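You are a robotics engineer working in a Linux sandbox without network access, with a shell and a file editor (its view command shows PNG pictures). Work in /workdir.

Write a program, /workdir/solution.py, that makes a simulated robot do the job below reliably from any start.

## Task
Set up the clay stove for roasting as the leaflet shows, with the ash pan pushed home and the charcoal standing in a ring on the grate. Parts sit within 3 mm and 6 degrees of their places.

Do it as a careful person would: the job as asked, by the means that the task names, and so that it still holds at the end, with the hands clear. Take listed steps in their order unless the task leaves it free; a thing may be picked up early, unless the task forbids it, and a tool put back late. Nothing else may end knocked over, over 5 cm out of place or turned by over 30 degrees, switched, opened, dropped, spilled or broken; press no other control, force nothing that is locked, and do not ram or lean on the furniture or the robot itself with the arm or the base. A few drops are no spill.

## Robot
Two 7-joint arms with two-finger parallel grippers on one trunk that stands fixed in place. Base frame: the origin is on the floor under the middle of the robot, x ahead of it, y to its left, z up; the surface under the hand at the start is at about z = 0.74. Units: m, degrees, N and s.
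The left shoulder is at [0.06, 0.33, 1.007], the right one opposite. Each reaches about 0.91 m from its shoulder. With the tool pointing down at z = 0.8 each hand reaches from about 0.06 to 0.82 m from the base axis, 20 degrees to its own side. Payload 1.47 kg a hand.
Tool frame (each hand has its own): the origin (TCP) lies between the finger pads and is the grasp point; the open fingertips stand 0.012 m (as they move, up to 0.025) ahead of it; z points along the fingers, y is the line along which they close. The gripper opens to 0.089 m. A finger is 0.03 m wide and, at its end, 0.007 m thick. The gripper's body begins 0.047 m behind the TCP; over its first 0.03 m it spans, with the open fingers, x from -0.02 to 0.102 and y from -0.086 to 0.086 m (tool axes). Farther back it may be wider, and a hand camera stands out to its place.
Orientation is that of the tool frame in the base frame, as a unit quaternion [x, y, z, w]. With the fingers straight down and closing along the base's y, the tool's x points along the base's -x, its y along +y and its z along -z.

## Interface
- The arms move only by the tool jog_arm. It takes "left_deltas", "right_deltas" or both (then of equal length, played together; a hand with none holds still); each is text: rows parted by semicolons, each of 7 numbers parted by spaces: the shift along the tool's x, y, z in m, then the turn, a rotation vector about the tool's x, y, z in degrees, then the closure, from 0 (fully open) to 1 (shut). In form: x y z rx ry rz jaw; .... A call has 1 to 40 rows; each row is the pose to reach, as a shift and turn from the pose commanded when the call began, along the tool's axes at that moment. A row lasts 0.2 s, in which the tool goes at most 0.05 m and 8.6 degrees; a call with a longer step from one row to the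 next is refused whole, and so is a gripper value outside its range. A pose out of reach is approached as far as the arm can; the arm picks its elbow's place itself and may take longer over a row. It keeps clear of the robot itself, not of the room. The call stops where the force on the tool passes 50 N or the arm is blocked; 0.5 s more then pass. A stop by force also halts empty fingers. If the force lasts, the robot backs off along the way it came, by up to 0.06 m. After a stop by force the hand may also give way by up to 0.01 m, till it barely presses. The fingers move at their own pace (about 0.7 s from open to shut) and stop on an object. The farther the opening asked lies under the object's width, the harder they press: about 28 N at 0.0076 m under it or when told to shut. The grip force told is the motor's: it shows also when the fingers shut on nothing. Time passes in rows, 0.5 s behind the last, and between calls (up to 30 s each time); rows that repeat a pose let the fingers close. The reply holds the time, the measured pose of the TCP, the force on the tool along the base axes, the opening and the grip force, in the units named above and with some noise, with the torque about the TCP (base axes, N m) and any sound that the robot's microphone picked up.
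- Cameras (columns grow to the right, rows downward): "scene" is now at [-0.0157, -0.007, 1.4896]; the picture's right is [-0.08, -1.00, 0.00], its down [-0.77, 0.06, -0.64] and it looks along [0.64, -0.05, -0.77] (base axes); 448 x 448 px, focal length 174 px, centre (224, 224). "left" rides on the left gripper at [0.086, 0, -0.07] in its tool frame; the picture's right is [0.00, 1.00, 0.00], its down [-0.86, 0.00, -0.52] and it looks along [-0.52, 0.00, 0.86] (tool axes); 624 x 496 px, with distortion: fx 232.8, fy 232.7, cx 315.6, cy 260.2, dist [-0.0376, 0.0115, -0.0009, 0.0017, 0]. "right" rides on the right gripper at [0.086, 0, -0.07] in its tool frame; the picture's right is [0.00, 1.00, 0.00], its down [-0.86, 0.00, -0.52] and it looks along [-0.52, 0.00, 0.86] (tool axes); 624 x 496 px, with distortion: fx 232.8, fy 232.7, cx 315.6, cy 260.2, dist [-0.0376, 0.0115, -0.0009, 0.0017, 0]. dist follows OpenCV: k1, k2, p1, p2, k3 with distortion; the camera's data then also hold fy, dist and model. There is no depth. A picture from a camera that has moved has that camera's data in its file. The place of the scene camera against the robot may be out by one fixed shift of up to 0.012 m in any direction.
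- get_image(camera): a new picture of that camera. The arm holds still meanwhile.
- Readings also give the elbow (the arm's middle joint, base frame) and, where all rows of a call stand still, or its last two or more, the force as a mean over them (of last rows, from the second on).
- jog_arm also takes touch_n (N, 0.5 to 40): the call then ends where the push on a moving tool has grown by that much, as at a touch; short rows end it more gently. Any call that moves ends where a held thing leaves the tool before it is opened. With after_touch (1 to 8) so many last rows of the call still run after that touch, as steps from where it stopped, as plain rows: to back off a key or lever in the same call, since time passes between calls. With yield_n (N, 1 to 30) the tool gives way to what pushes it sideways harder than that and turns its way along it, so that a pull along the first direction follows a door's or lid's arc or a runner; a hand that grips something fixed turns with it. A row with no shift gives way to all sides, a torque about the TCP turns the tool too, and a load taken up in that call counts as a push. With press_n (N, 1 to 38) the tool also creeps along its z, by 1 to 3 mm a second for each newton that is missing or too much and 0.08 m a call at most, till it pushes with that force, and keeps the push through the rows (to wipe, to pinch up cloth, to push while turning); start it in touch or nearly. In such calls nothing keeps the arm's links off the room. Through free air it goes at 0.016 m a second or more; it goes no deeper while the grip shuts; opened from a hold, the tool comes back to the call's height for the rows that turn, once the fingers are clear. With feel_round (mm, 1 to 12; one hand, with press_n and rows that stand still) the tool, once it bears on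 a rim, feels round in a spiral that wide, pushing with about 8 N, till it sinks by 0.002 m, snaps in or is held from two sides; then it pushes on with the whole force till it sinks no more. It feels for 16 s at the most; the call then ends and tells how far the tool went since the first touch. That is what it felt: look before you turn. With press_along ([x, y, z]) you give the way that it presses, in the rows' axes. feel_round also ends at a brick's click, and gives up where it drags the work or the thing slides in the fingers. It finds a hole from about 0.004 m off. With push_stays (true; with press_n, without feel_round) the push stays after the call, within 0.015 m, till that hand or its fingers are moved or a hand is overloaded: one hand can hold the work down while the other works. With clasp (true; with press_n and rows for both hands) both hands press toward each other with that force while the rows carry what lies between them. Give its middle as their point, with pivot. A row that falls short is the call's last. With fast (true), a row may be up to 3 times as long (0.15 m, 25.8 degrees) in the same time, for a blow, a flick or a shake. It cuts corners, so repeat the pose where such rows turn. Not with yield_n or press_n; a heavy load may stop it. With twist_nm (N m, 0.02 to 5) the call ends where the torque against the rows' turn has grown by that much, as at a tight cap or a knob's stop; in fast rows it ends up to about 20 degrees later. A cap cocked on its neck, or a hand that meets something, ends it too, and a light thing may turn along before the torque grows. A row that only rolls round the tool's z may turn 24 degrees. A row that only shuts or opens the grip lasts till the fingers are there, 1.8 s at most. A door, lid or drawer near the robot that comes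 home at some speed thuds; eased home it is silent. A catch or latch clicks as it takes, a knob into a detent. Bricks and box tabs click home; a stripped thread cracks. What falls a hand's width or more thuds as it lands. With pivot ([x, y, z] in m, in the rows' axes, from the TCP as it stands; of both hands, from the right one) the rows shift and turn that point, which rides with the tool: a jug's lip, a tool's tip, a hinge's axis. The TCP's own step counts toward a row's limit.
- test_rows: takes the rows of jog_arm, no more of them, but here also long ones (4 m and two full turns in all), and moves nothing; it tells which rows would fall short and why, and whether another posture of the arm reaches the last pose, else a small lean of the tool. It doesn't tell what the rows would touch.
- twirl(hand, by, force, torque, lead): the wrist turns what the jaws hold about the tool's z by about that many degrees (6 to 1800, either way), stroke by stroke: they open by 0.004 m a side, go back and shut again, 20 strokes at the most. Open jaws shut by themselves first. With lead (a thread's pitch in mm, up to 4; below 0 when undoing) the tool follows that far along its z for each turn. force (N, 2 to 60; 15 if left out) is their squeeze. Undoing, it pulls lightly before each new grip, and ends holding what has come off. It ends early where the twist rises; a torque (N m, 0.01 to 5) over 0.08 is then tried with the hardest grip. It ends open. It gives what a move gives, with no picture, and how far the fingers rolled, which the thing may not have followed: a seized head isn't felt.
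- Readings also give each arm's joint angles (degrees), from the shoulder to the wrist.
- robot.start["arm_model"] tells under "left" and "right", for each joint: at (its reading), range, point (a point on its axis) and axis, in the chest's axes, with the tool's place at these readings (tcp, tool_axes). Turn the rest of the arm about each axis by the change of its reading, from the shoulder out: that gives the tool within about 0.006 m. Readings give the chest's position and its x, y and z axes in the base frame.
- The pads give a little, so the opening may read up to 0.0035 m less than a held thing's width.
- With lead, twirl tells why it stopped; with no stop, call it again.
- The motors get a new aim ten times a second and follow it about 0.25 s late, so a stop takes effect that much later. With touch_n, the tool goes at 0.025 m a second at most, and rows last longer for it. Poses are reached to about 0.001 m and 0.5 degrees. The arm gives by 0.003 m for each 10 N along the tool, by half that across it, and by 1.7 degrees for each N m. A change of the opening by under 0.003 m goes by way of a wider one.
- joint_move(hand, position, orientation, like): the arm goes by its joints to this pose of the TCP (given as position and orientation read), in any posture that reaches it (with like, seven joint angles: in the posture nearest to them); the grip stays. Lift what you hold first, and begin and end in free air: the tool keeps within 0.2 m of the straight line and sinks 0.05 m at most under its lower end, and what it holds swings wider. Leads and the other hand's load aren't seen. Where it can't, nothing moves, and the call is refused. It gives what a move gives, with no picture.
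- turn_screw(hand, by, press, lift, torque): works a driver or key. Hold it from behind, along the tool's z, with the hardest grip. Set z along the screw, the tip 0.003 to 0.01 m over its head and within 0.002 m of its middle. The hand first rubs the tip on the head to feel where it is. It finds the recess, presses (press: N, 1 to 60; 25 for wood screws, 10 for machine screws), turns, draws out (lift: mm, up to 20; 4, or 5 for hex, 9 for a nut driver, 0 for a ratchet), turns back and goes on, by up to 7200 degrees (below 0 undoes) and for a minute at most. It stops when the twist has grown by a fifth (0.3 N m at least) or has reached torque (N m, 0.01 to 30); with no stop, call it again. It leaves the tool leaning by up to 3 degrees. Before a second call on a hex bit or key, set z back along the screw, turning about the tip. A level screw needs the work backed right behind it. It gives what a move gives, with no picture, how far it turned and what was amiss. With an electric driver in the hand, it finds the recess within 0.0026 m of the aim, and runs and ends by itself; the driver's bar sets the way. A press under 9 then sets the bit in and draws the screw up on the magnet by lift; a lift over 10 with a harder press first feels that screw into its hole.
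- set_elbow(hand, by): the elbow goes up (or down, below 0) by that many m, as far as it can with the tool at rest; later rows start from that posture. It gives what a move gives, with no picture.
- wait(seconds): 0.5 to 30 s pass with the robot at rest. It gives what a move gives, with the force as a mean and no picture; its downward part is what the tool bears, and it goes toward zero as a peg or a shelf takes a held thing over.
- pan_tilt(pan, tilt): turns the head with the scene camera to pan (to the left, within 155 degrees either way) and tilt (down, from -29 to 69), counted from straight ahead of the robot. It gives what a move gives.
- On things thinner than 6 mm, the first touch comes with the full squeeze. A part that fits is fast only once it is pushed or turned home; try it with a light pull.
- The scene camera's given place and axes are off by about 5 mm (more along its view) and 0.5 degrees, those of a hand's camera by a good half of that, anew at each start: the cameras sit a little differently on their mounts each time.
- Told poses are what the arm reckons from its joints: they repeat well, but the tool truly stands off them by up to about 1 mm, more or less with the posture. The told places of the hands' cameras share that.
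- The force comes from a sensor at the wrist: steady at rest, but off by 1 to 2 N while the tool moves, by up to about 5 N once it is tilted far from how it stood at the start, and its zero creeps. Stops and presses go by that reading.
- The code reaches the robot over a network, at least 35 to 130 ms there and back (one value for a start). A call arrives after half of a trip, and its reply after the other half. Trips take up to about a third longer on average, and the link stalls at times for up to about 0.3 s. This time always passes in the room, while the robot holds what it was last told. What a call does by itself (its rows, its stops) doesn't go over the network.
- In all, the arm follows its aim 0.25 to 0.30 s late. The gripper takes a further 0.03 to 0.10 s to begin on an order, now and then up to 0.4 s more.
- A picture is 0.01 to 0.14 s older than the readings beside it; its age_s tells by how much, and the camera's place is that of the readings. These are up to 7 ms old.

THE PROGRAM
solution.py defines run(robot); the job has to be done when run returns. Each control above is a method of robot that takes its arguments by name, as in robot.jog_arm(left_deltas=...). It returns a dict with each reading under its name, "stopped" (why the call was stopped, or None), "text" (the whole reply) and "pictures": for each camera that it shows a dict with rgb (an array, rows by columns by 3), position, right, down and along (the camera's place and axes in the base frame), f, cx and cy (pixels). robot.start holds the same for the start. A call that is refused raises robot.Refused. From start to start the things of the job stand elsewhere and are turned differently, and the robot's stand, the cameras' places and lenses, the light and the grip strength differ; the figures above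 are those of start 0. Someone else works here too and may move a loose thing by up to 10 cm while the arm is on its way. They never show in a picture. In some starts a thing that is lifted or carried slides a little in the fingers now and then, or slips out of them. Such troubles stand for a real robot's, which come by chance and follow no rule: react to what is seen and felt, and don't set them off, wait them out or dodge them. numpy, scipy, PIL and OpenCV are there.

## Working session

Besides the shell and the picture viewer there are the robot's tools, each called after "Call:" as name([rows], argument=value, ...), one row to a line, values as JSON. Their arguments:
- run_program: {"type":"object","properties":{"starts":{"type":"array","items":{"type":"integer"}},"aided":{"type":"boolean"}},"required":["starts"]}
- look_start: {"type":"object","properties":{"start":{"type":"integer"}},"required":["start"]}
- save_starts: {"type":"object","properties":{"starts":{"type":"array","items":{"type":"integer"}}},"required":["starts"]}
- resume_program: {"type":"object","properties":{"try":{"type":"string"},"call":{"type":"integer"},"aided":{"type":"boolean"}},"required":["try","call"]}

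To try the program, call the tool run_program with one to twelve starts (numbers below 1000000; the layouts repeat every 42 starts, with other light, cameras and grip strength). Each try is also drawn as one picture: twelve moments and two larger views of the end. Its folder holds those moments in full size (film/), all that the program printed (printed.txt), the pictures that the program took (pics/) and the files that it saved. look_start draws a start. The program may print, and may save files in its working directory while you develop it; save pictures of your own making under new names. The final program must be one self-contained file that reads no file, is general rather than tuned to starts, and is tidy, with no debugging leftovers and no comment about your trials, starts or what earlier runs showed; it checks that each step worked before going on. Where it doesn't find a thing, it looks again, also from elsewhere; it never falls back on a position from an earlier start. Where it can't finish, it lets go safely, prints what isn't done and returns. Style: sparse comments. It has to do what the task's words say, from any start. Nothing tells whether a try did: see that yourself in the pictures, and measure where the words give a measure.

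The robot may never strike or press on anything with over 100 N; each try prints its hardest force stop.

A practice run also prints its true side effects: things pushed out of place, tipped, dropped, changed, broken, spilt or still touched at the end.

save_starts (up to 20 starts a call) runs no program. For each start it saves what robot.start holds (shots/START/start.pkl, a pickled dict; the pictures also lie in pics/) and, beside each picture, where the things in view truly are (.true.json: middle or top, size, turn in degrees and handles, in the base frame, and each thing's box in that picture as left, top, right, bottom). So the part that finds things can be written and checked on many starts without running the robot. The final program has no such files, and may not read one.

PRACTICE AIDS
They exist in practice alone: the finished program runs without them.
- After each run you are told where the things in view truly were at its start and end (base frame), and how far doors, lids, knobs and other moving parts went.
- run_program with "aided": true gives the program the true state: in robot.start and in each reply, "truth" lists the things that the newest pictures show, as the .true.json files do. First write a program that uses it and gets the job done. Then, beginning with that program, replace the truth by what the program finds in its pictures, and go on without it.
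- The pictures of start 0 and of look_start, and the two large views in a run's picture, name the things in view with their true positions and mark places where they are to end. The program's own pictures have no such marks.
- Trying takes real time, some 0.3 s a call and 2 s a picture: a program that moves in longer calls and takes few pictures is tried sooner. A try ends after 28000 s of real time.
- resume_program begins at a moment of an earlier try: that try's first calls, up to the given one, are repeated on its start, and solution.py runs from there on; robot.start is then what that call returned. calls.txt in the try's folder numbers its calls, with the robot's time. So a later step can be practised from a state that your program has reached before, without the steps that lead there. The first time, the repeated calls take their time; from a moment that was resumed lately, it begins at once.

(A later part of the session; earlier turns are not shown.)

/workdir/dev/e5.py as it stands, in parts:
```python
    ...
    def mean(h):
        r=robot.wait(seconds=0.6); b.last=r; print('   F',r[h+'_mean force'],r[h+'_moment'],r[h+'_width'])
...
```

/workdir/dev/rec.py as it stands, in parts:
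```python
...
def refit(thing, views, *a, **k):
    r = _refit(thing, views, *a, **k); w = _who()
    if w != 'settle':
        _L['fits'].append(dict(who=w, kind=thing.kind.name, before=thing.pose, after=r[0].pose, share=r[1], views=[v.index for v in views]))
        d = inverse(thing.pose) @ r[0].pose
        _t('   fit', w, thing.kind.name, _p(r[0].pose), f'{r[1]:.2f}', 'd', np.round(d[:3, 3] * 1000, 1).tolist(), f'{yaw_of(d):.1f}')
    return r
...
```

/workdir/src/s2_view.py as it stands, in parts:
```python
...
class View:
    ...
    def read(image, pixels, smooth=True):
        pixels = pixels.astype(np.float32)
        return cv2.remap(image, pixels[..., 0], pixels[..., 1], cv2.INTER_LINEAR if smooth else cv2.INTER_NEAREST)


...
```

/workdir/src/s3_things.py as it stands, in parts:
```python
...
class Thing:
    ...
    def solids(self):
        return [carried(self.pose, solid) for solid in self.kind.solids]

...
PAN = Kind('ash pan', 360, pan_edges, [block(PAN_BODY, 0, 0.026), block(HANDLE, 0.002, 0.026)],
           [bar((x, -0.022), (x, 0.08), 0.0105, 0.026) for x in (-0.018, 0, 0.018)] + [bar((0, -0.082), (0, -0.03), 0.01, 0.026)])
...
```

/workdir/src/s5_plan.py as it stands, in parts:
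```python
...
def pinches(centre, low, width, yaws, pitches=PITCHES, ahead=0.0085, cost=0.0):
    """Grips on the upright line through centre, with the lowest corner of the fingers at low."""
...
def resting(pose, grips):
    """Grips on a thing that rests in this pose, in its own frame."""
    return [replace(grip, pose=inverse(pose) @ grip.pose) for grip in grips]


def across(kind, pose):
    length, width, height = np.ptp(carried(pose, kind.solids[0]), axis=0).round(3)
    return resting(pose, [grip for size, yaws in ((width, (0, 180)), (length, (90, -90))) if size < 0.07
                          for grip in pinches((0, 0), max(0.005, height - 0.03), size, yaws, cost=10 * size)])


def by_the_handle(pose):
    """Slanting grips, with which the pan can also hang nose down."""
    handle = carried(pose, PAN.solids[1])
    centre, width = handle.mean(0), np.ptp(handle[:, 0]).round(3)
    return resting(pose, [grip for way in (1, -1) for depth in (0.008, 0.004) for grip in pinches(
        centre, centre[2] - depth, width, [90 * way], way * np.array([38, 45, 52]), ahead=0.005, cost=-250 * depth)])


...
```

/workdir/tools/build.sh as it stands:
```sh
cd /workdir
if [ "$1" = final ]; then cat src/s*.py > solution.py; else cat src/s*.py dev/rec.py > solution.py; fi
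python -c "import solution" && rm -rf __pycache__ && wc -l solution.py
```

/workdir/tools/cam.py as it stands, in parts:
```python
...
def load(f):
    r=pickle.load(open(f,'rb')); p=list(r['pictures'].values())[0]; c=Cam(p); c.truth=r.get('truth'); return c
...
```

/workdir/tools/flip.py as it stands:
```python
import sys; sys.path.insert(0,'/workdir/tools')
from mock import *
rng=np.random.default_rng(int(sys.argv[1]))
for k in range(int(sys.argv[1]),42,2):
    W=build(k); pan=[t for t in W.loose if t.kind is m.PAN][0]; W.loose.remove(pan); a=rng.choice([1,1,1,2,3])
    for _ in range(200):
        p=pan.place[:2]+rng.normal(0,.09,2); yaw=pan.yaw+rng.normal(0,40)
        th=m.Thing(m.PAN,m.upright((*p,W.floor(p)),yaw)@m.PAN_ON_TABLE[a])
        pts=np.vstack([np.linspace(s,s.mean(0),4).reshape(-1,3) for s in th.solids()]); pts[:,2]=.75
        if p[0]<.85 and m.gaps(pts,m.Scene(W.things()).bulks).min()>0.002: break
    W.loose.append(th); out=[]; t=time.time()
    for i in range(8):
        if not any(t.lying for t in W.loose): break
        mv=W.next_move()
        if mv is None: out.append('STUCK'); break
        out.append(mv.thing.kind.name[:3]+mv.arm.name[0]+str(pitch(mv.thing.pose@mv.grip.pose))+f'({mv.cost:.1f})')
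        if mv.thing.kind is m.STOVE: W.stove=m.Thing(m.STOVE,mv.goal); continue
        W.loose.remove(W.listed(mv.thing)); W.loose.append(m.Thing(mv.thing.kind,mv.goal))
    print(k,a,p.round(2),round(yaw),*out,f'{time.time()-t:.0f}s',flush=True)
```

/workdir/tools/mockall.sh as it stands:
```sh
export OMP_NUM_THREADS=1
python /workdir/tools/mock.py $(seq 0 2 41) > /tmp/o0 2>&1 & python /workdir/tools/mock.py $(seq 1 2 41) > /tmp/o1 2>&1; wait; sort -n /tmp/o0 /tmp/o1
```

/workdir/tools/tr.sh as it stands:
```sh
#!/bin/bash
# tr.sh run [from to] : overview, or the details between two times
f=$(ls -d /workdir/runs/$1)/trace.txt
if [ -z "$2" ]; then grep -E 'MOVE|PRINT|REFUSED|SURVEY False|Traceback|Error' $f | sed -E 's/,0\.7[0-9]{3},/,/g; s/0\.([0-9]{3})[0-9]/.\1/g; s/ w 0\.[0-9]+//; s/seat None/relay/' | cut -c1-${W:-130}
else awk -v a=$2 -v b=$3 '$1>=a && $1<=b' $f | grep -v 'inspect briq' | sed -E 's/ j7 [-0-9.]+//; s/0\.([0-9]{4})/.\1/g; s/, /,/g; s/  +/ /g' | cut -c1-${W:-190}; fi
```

```bash
cd /workdir; python - <<'E'
def cut(f,a,b,new):
    s=open(f).read(); i=s.index(a); j=s.index(b,i); open(f,'w').write(s[:i]+new+s[j:])
cut('src/s5_plan.py','def across(','def by_the_handle','''def across(kind, pose):
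    grips = []
    for solid in Thing(kind, pose).solids():
        centre, size = solid.mean(0), np.ptp(solid, axis=0).round(3)
        for width, yaws in ((size[0], (90, -90)), (size[1], () if kind is PAN else (0, 180))):
            grips += pinches(centre, centre[2] - 0.007, width, yaws, cost=10 * width)
    return resting(pose, grips)


''')
E
(OMP_NUM_THREADS=1 python tools/flip.py 0 > /tmp/pa.txt & OMP_NUM_THREADS=1 python tools/flip.py 1 > /tmp/pb.txt; wait) 2>&1 | tail; cat /tmp/pa.txt /tmp/pb.txt | grep STUCK; bash tools/mockall.sh 2>&1 | grep -c . ; bash tools/mockall.sh 2>&1 | grep -E 'STUCK|Error|Trace'; bash tools/build.sh; cat runs/019_start10/calls.txt | sed -n 54,62p | cut -c1-150
```

```text
8 3 [0.84 0.02] 11 stol0(0.0) STUCK 5s
23 1 [0.76 0.53] -157 STUCK 2s
42
1848 solution.py
54 143.3 s get_image
55 146.0 s jog_arm
56 147.3 s jog_arm
57 150.6 s jog_arm
58 151.6 s jog_arm
59 154.1 s joint_move
60 156.1 s jog_arm
61 158.2 s joint_move
62 158.3 s get_image
```

```bash
cd /workdir; cat > dev/resume.py <<'E'

_run1 = run
def run(robot):
    base = pickle.load(open('/workdir/shots/0/start.pkl', 'rb'))
    start = {**base, **robot.start}
    start['pictures'] = {h: robot.get_image(camera=h)['pictures'][h] for h in ('left', 'right')}
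    robot.start = start
    _run1(robot)
E
cat src/s*.py dev/rec.py dev/resume.py > solution.py
```

```text
(no output)
```

Call:
resume_program(try="019_start10", call=68, aided=true)

```text
start 10: the program ran to its end; ended at 924 s after 354 calls; force stops 0; side effects: none; picture: runs/020_start10/film.png
truly, at the start (base frame, m): clay stove middle [0.5, 0.05, 0.821], turned -7.0 degrees; ash pan middle [0.708, 0.271, 0.758], turned -94.0 degrees; clay grate middle [0.71, 0.407, 0.762], turned 31.0 degrees; charcoal briquette middle [0.588, 0.576, 0.767], turned 69.0 degrees; charcoal briquette middle [0.561, 0.453, 0.772], turned -36.0 degrees; charcoal briquette middle [0.411, 0.277, 0.767], turned 89.0 degrees; charcoal briquette middle [0.508, 0.358, 0.772], turned 96.0 degrees; charcoal briquette middle [0.33, 0.297, 0.767], turned -114.0 degrees; charcoal briquette middle [0.403, 0.422, 0.767], turned 15.0 degrees; pot rest middle [0.341, 0.021, 0.752], turned 14.0 degrees; pot rest middle [0.374, -0.143, 0.752], turned -105.0 degrees; round grill middle [0.582, -0.299, 0.759], turned -20.0 degrees; charcoal tray middle [0.646, 0.359, 0.747], turned -94.0 degrees
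truly, at the end (base frame, m): clay stove middle [0.5, 0.05, 0.821], turned -7.0 degrees; ash pan middle [0.494, 0.0, 0.767], turned -7.0 degrees; clay grate middle [0.5, 0.051, 0.832], turned 113.0 degrees; charcoal briquette middle [0.46, 0.055, 0.854], turned -7.0 degrees; charcoal briquette middle [0.484, 0.089, 0.854], turned -67.0 degrees; charcoal briquette middle [0.524, 0.083, 0.854], turned -127.0 degrees; charcoal briquette middle [0.541, 0.044, 0.854], turned 52.0 degrees; charcoal briquette middle [0.475, 0.018, 0.854], turned -127.0 degrees; charcoal briquette middle [0.515, 0.013, 0.854], turned -8.0 degrees; pot rest middle [0.569, -0.002, 0.902], turned 145.0 degrees; pot rest middle [0.418, 0.017, 0.902], turned -5.0 degrees; pot rest middle [0.511, 0.137, 0.902], turned -98.0 degrees; round grill middle [0.501, 0.051, 0.928], turned -8.0 degrees
Looking again, as a thing slipped out of the left hand.
The stove is set up.
```

```bash
cd /workdir; bash tools/tr.sh 020_start10 | head -12; bash tools/tr.sh 020_start10 200 330 | cut -c1-170 | head -70; cat tools/stats.py
```

```text
 186.4 SURVEY False stov(0.499,0.050,-7) tray(0.622,-0.273,90) tray(0.646,0.361,85) leaf(0.881,-0.239,-90) ash LI(0.619,-0.098,179
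 225.6 SURVEY False stov(0.500,0.052,-7) tray(0.622,-0.273,90) tray(0.646,0.361,86) leaf(0.879,-0.239,-90) ash LI(0.619,-0.098,179
 266.8 SURVEY False stov(0.501,0.051,-8) tray(0.622,-0.273,90) tray(0.646,0.361,85) leaf(0.879,-0.239,-90) ash LI(0.619,-0.096,179
 266.8 MOVE ash pan LYING right (.618,-.096,178.9) -> (.680,-.110,.829,0.0) relay pitch 38 cost 1.5 0.2s
 312.0    REFUSED joint_move it found no way there; nothing moved
 331.6 MOVE ash pan LYING left (.680,-.110,.829,0.0) -> (.355,-.297,180.0) relay pitch 52 cost 2.6 0.1s
 345.5    REFUSED joint_move it found no way there; nothing moved
 371.2 MOVE ash pan  right (.355,-.297,180.0) -> (.494,.002,-7.5) seat 0 pitch 28 cost 0.2 1.2s
 439.5 MOVE grate  left (.710,.408,30.8) -> (.500,.050,.815,112.7) seat 1 pitch 0 cost 0.2 0.1s
 485.7 MOVE briquette  left (.412,.278,33.4) -> (.524,.084,.828,172.6) seat 3 pitch 0 cost 0.7 0.1s
 521.5 MOVE briquette  left (.329,.297,44.0) -> (.475,.019,.828,52.7) seat 6 pitch 15 cost 1.2 0.1s
 552.3 MOVE briquette  left (.508,.359,-17.0) -> (.459,.057,.828,52.6) seat 5 pitch 0 cost 1.5 0.1s
 204.0 #20 travel l [0.45,0.408,1.0859] w .0888 F [-0.7,0.7,0.7] M [-0.12,-0.13,-0.02] 
 204.0 view 11 l survey
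 208.2 #22 travel l [.4798,.1927,1.0563] w .0888 F [0.0,0.3,-0.3] M [-0.07,-0.01,0.01] 
 208.2 view 12 l survey
 210.7 #24 travel l [.7812,.2073,1.0563] w .0888 F [0.4,0.9,0.1] M [-0.12,0.06,-0.07] 
 210.7 view 13 l survey
 213.2 #26 travel l [.2801,0.494,1.0798] w .0888 F [0.2,0.8,0.0] M [-0.13,0.02,0.01] 
 213.2 view 14 l survey
 215.6 #28 travel r [.4492,-.4084,1.0865] w 0.016 F [0.1,-0.1,0.2] M [0.03,0.01,0.0] 
 215.6 view 15 r survey
 220.6 #30 travel r [.4804,-.1928,1.056] w 0.016 F [-0.2,0.0,0.0] M [0.0,-0.01,0.0] 
 220.6 view 16 r survey
 223.1 #32 travel r [.7811,-.2068,1.0559] w 0.016 F [-0.3,0.7,0.3] M [-0.09,0.0,-0.05] 
 223.1 view 17 r survey
 225.6 #34 travel r [.2794,-.4945,1.0793] w 0.016 F [-0.2,0.4,0.0] M [-0.06,-0.03,0.01] 
 225.6 view 18 r survey
 225.6 fit likeness ash pan (.6180,-.0979,.7450,-1.6) 0.41 d [0.5,-0.3,0.0] -0.6
 225.6 fit likeness ash pan (.6179,-.0979,.7450,-0.2) 0.42 d [0.4,-0.3,0.0] 0.8
 225.6 fit likeness ash pan (.6182,-.0977,.7450,-1.4) 0.42 d [0.7,-0.1,0.0] -0.4
 225.6 fit likeness ash pan (.6178,-.0989,.7450,-0.2) 0.45 d [0.3,-1.4,0.0] 0.8
 225.6 fit likeness ash pan (.6168,-.0986,.7710,179.8) 0.58 d [2.5,-0.8,0.0] -1.2
 225.6 fit likeness ash pan (.6198,-.0949,.7710,178.8) 0.85 d [-0.4,2.9,0.0] -0.2
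 225.6 fit likeness ash pan (.6169,-.0976,.7710,-179.8) 0.77 d [2.5,0.1,0.0] -1.6
 225.6 fit likeness ash pan (.6198,-.0962,.7710,178.4) 0.76 d [-0.4,1.6,0.0] 0.2
 225.6 fit likeness ash pan (.3254,.2704,.7680,11.8) 0.30 d [0.0,0.1,2.3] -0.0
 225.6 fit likeness ash pan (.3239,.2698,.7680,12.1) 0.14 d [0.0,-0.2,0.6] -0.0
 225.6 fit likeness ash pan (.3233,.2699,.7680,10.7) 0.22 d [0.0,0.1,0.1] -0.0
 225.6 fit likeness ash pan (.3229,.2695,.7680,11.9) 0.45 d [0.0,-0.2,-0.3] -0.0
 225.6 fit likeness ash pan (.6542,.4796,.7730,81.2) 0.30 d [0.0,-0.3,-0.4] 0.0
 225.6 fit likeness ash pan (.6547,.4794,.7730,81.4) 0.38 d [0.0,-0.9,-0.2] 0.0
 225.6 fit likeness ash pan (.6535,.4804,.7730,80.9) 0.42 d [0.0,0.4,-1.0] 0.0
 225.6 fit likeness ash pan (.6538,.4807,.7730,80.9) 0.39 d [0.0,0.2,-1.4] 0.0
 225.6 fit likeness ash pan (.8619,-.4249,.8290,93.9) 0.59 d [-0.0,0.0,0.1] 0.0
 225.6 fit likeness pot rest (.3550,.2052,.7400,1.0) 0.89 d [0.7,-0.1,0.0] -0.2
 225.6 fit likeness pot rest (.3569,.2038,.7400,1.2) 0.95 d [2.7,-1.5,0.0] 0.0
 225.6 fit likeness pot rest (.3529,.2041,.7400,1.4) 0.89 d [-1.4,-1.2,0.0] 0.2
 225.6 fit likeness pot rest (.3543,.2053,.7400,1.0) 1.00 d [0.0,0.0,0.0] -0.2
 225.6 fit likeness pot rest (.3734,-.1420,.7400,-2.0) 1.00 d [-0.1,0.0,0.0] -0.1
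 225.6 fit likeness pot rest (.3732,-.1424,.7400,-2.1) 0.67 d [-0.3,-0.4,0.0] -0.2
 225.6 fit likeness pot rest (.3740,-.1403,.7400,-1.4) 1.00 d [0.4,1.7,0.0] 0.4
 225.6 fit likeness pot rest (.3719,-.1425,.7400,-1.4) 1.00 d [-1.6,-0.5,0.0] 0.4
 225.6 fit likeness pot rest (.6175,-.1755,.7450,1.5) 0.57 d [-0.3,-2.3,0.0] -0.1
 225.6 fit likeness pot rest (.6177,-.1733,.7450,1.5) 0.48 d [0.0,-0.0,0.0] -0.0
 225.6 fit likeness pot rest (.6175,-.1729,.7450,1.8) 0.62 d [-0.2,0.3,0.0] 0.2
 225.6 fit likeness pot rest (.6173,-.1726,.7450,1.5) 0.57 d [-0.4,0.6,0.0] -0.0
 225.6 fit likeness pot rest (.6171,-.1871,.7573,91.3) 1.00 d [0.0,0.8,-1.3] 0.0
 225.6 fit likeness pot rest (.6182,-.1857,.7573,91.5) 0.77 d [0.0,-0.4,0.1] 0.0
 225.6 fit likeness pot rest (.6183,-.1841,.7573,91.0) 0.65 d [0.0,-0.6,1.7] -0.0
 225.6 fit likeness pot rest (.6180,-.1844,.7573,90.8) 0.64 d [0.0,-0.3,1.4] -0.0
 225.6 fit likeness pot rest (.6171,-.1871,.7573,91.3) 1.00 d [0.0,0.8,-1.3] 0.0
 225.6 fit likeness pot rest (.6182,-.1857,.7573,91.5) 0.77 d [0.0,-0.4,0.1] 0.0
 225.6 fit likeness pot rest (.6183,-.1841,.7573,91.0) 0.65 d [0.0,-0.6,1.7] -0.0
 225.6 fit likeness pot rest (.6180,-.1844,.7573,90.8) 0.64 d [0.0,-0.3,1.4] -0.0
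 225.6 fit likeness pot rest (.7484,.3706,.7450,-1.1) 0.51 d [-0.2,0.7,0.0] -0.0
 225.6 fit likeness pot rest (.7488,.3697,.7450,-1.1) 0.17 d [0.2,-0.2,0.0] -0.0
 225.6 fit likeness pot rest (.7480,.3684,.7450,-0.9) 0.26 d [-0.5,-1.5,0.0] 0.1
 225.6 fit likeness pot rest (.7495,.3702,.7450,-1.1) 0.39 d [1.0,0.3,0.0] -0.0
 225.6 fit likeness pot rest (.7409,.3658,.7573,42.0) 0.46 d [0.0,0.4,-0.2] 0.0
 225.6 fit likeness pot rest (.7416,.3662,.7573,41.4) 0.33 d [0.0,0.2,0.6] -0.0
 225.6 fit likeness pot rest (.7395,.3671,.7573,44.9) 0.40 d [0.0,2.3,-0.4] 0.0
 225.6 fit likeness pot rest (.7413,.3648,.7573,43.7) 0.33 d [0.0,-0.6,-0.6] 0.0
 225.6 fit likeness pot rest (.6954,.4589,.7450,0.9) 0.38 d [-0.6,-0.4,0.0] 0.0
 225.6 fit likeness pot rest (.6961,.4595,.7450,0.9) 0.21 d [0.1,0.2,0.0] 0.1
 225.6 fit likeness pot rest (.6960,.4593,.7450,0.9) 0.20 d [0.0,-0.0,0.0] 0.0
 225.6 fit likeness pot rest (.6960,.4593,.7450,0.9) 0.18 d [-0.0,0.0,0.0] 0.1
 225.6 fit likeness pot rest (.6824,.4523,.7573,25.2) 0.41 d [0.0,0.8,0.1] 0.0
 225.6 fit likeness pot rest (.6822,.4513,.7573,24.5) 0.36 d [0.0,0.0,-0.5] -0.0
 225.6 fit likeness pot rest (.6829,.4506,.7573,23.6) 0.42 d [0.0,-0.9,-0.2] -0.0
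 225.6 fit likeness pot rest (.6822,.4514,.7573,24.1) 0.41 d [0.0,0.0,-0.4] -0.0
 225.6 fit likeness pot rest (.6824,.4523,.7573,25.2) 0.41 d [0.0,0.8,0.1] 0.0
import glob,re,numpy as np,sys
rows=[]
for r in sorted(sum((glob.glob(f'/workdir/runs/{p}*_start*/trace.txt') for p in sys.argv[1:]),[])):
    if '015_start18' in r: continue
    ls=open(r).read().split('\n'); kind=None
    for i,l in enumerate(ls):
        if ' MOVE ' in l: kind=l.split()[2]; seat=re.search(r'seat (\w+)',l).group(1); goal=np.array(eval(re.search(r'-> (\([^)]*\))',l).group(1)))
        if kind=='briquette' and seat!='None' and 'TOUCH' in l and ' grip ' in ls[i+1]:
            a,b=(np.array(eval(re.search(r'\[[^]]*\]',x).group(0))) for x in (l,ls[i+1]))
            fits=[]
            for x in ls[i:i+16]:
                if ' MOVE' in x: break
                if 'inspect briq' in x: fits.append((np.array(eval(re.search(r'\([^)]*\)',x).group(0))),np.array(eval(re.search(r'd (\[[^]]*\])',x).group(1)))))
            if not fits: continue
            p,d=min(fits,key=lambda f:np.linalg.norm(f[0][:2]-goal[:2]))
            rows.append([*(1000*(a-b)[:2]),*d[:2],*(1000*(p[:2]-b[:2]))])
R=np.array(rows); print(len(R)); print('touch-grip',R[:,:2].mean(0).round(2),R[:,:2].std(0).round(2)); print('err radial,tang',R[:,2:4].mean(0).round(2),R[:,2:4].std(0).round(2),np.sort(np.hypot(*R[:,2:4].T))[-12:].round(1))
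```

View /workdir/runs/020_start10/film.png

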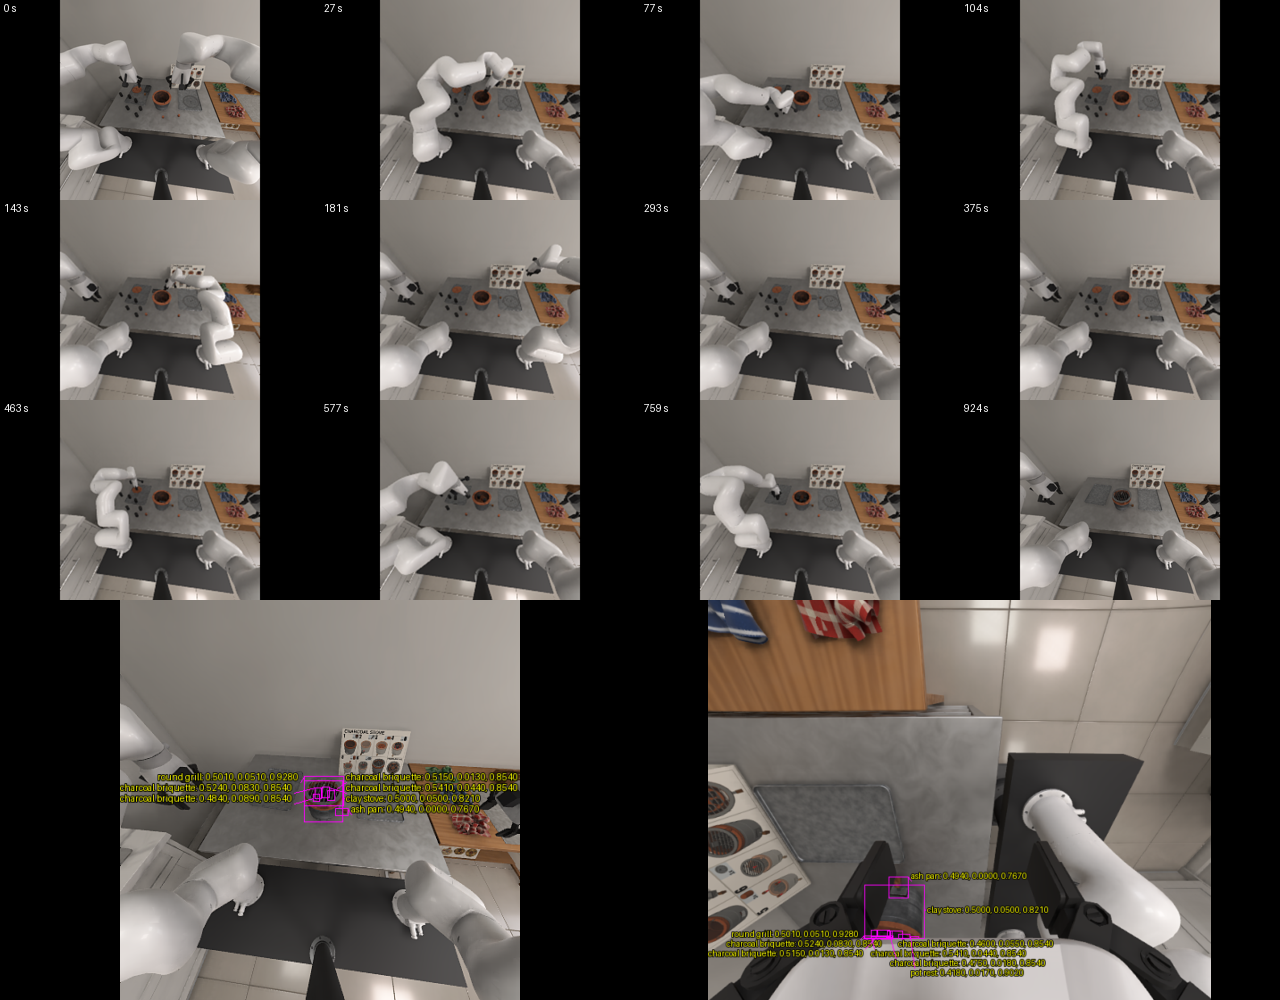

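```bash
cd /workdir; sed -i "s/if w != 'settle':/if w not in ('settle', 'likeness'):/" dev/rec.py; bash tools/tr.sh 020_start10 267 372 | grep -v likeness | cut -c1-150; bash tools/build.sh
```

```text
 292.7 #52 grip r [.2808,-.4938,1.0798] w .0328 F [0.3,0.1,0.1] M [-0.02,0.03,0.0] 
 297.2 #53 travel r [.6175,-.1851,1.025] w .0328 F [0.0,0.0,-0.5] M [0.04,0.0,0.01] 
 298.3 #54 slide r [.6172,-.1847,.9755] w .0328 F [0.1,-0.1,-0.4] M [0.05,0.02,0.02] 
 304.9 #55 probe r [.6173,-.1851,.8278] w .0328 F [0.0,0.2,-0.6] M [0.03,0.01,0.03] 
 304.9 view 27 r take
 304.9 fit take ash pan (.6182,-.0992,.7659,179.2) 0.78 d [0.6,-2.9,5.1] -0.3
 307.9 #57 probe r [.6172,-.1881,.7733] w .0328 F [0.5,-0.1,0.9] M [0.07,0.03,0.03] 
 309.2 #58 grip r [.6171,-.1882,.7739] w .0179 F [-0.7,-0.5,2.8] M [0.06,0.06,0.07] 
 312.0 #59 slide r [.6171,-.1887,1.0246] w .0179 F [0.3,-0.2,-1.6] M [-0.04,0.05,0.06] 
 312.0 REFUSED joint_move it found no way there; nothing moved
 318.9 #61 slide r [.6795,-.1179,1.1172] w .0179 F [0.1,-0.1,-1.8] M [0.07,0.02,0.05] 
 319.9 #62 travel r [.6799,-.1181,1.1175] w .0179 F [0.0,-0.1,-1.8] M [0.08,0.01,0.03] 
 328.9 #63 probe r [.6801,-.1174,.9185] w .0179 F [0.3,0.0,-0.4] M [0.08,-0.01,0.02] TOUCH
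 330.0 #64 grip r [.6801,-.1174,.9185] w .0243 F [-0.1,-0.2,-0.5] M [0.08,0.0,0.01] 
 331.6 #65 slide r [.6793,-.1178,1.0248] w .0243 F [-0.1,-0.2,-0.6] M [0.09,0.0,0.02] 
 331.6 MOVE ash pan LYING left (.6800,-.1103,.8290,0.0) -> (.3550,-.2973,.7400,180.0) seat None pitch 52 w 0.017 cost 2.6 0.1s
 334.8 #66 travel r [.2807,-.4939,1.0796] w .0243 F [0.2,0.2,0.0] M [-0.02,0.01,0.01] 
 336.0 #67 grip l [.2798,.4939,1.0797] w .0333 F [-0.8,0.2,0.2] M [-0.03,-0.13,0.01] 
 338.5 #68 travel l [.6798,-.0757,1.0245] w .0333 F [0.9,0.3,-0.3] M [-0.1,0.07,-0.1] 
 339.6 #69 slide l [.6804,-.0754,.9683] w .0333 F [0.9,0.7,-0.1] M [-0.12,0.09,-0.1] 
 339.6 view 28 l take
 339.6 fit take ash pan (.6788,-.1111,.8289,-3.9) 0.78 d [-1.2,0.1,-0.8] -0.0
 342.4 #71 probe l [0.681,-.0764,.9177] w .0333 F [0.7,0.6,-0.3] M [-0.13,0.06,-0.06] 
 343.5 #72 grip l [.6811,-.0763,.9178] w .0179 F [0.9,0.4,0.0] M [-0.1,0.09,-0.07] 
 345.5 #73 slide l [.6814,-.0764,1.1178] w .0179 F [0.5,0.2,-1.0] M [-0.03,0.05,-0.05] 
 345.5 REFUSED joint_move it found no way there; nothing moved
 353.1 #75 slide l [.3559,-.2086,1.026] w .0179 F [0.3,0.6,-1.0] M [-0.01,0.01,-0.02] 
 355.6 #76 travel l [.3552,-.2088,1.0242] w .0179 F [0.6,0.5,-1.2] M [0.0,0.07,-0.04] 
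 364.2 #77 probe l [.3548,-.2083,.8247] w .0179 F [0.4,0.4,-1.3] M [0.0,0.04,-0.02] 
 367.3 #78 probe l [.3544,-.2099,.7743] w .0179 F [0.8,0.4,0.4] M [-0.04,0.09,-0.06] TOUCH
 368.6 #79 grip l [.3556,-.2087,.7743] w .0243 F [0.6,0.8,-0.2] M [-0.13,0.07,-0.05] 
 371.2 #80 slide l [.3552,-.2085,1.0256] w .0243 F [0.7,0.0,0.0] M [-0.04,0.07,-0.04] 
 371.2 MOVE ash pan right (.3550,-.2973,.7400,180.0) -> (.4943,.0027,.7540,-7.5) seat 0 pitch 28 w 0.018 cost 0.2 1.2s
1848 solution.py
```

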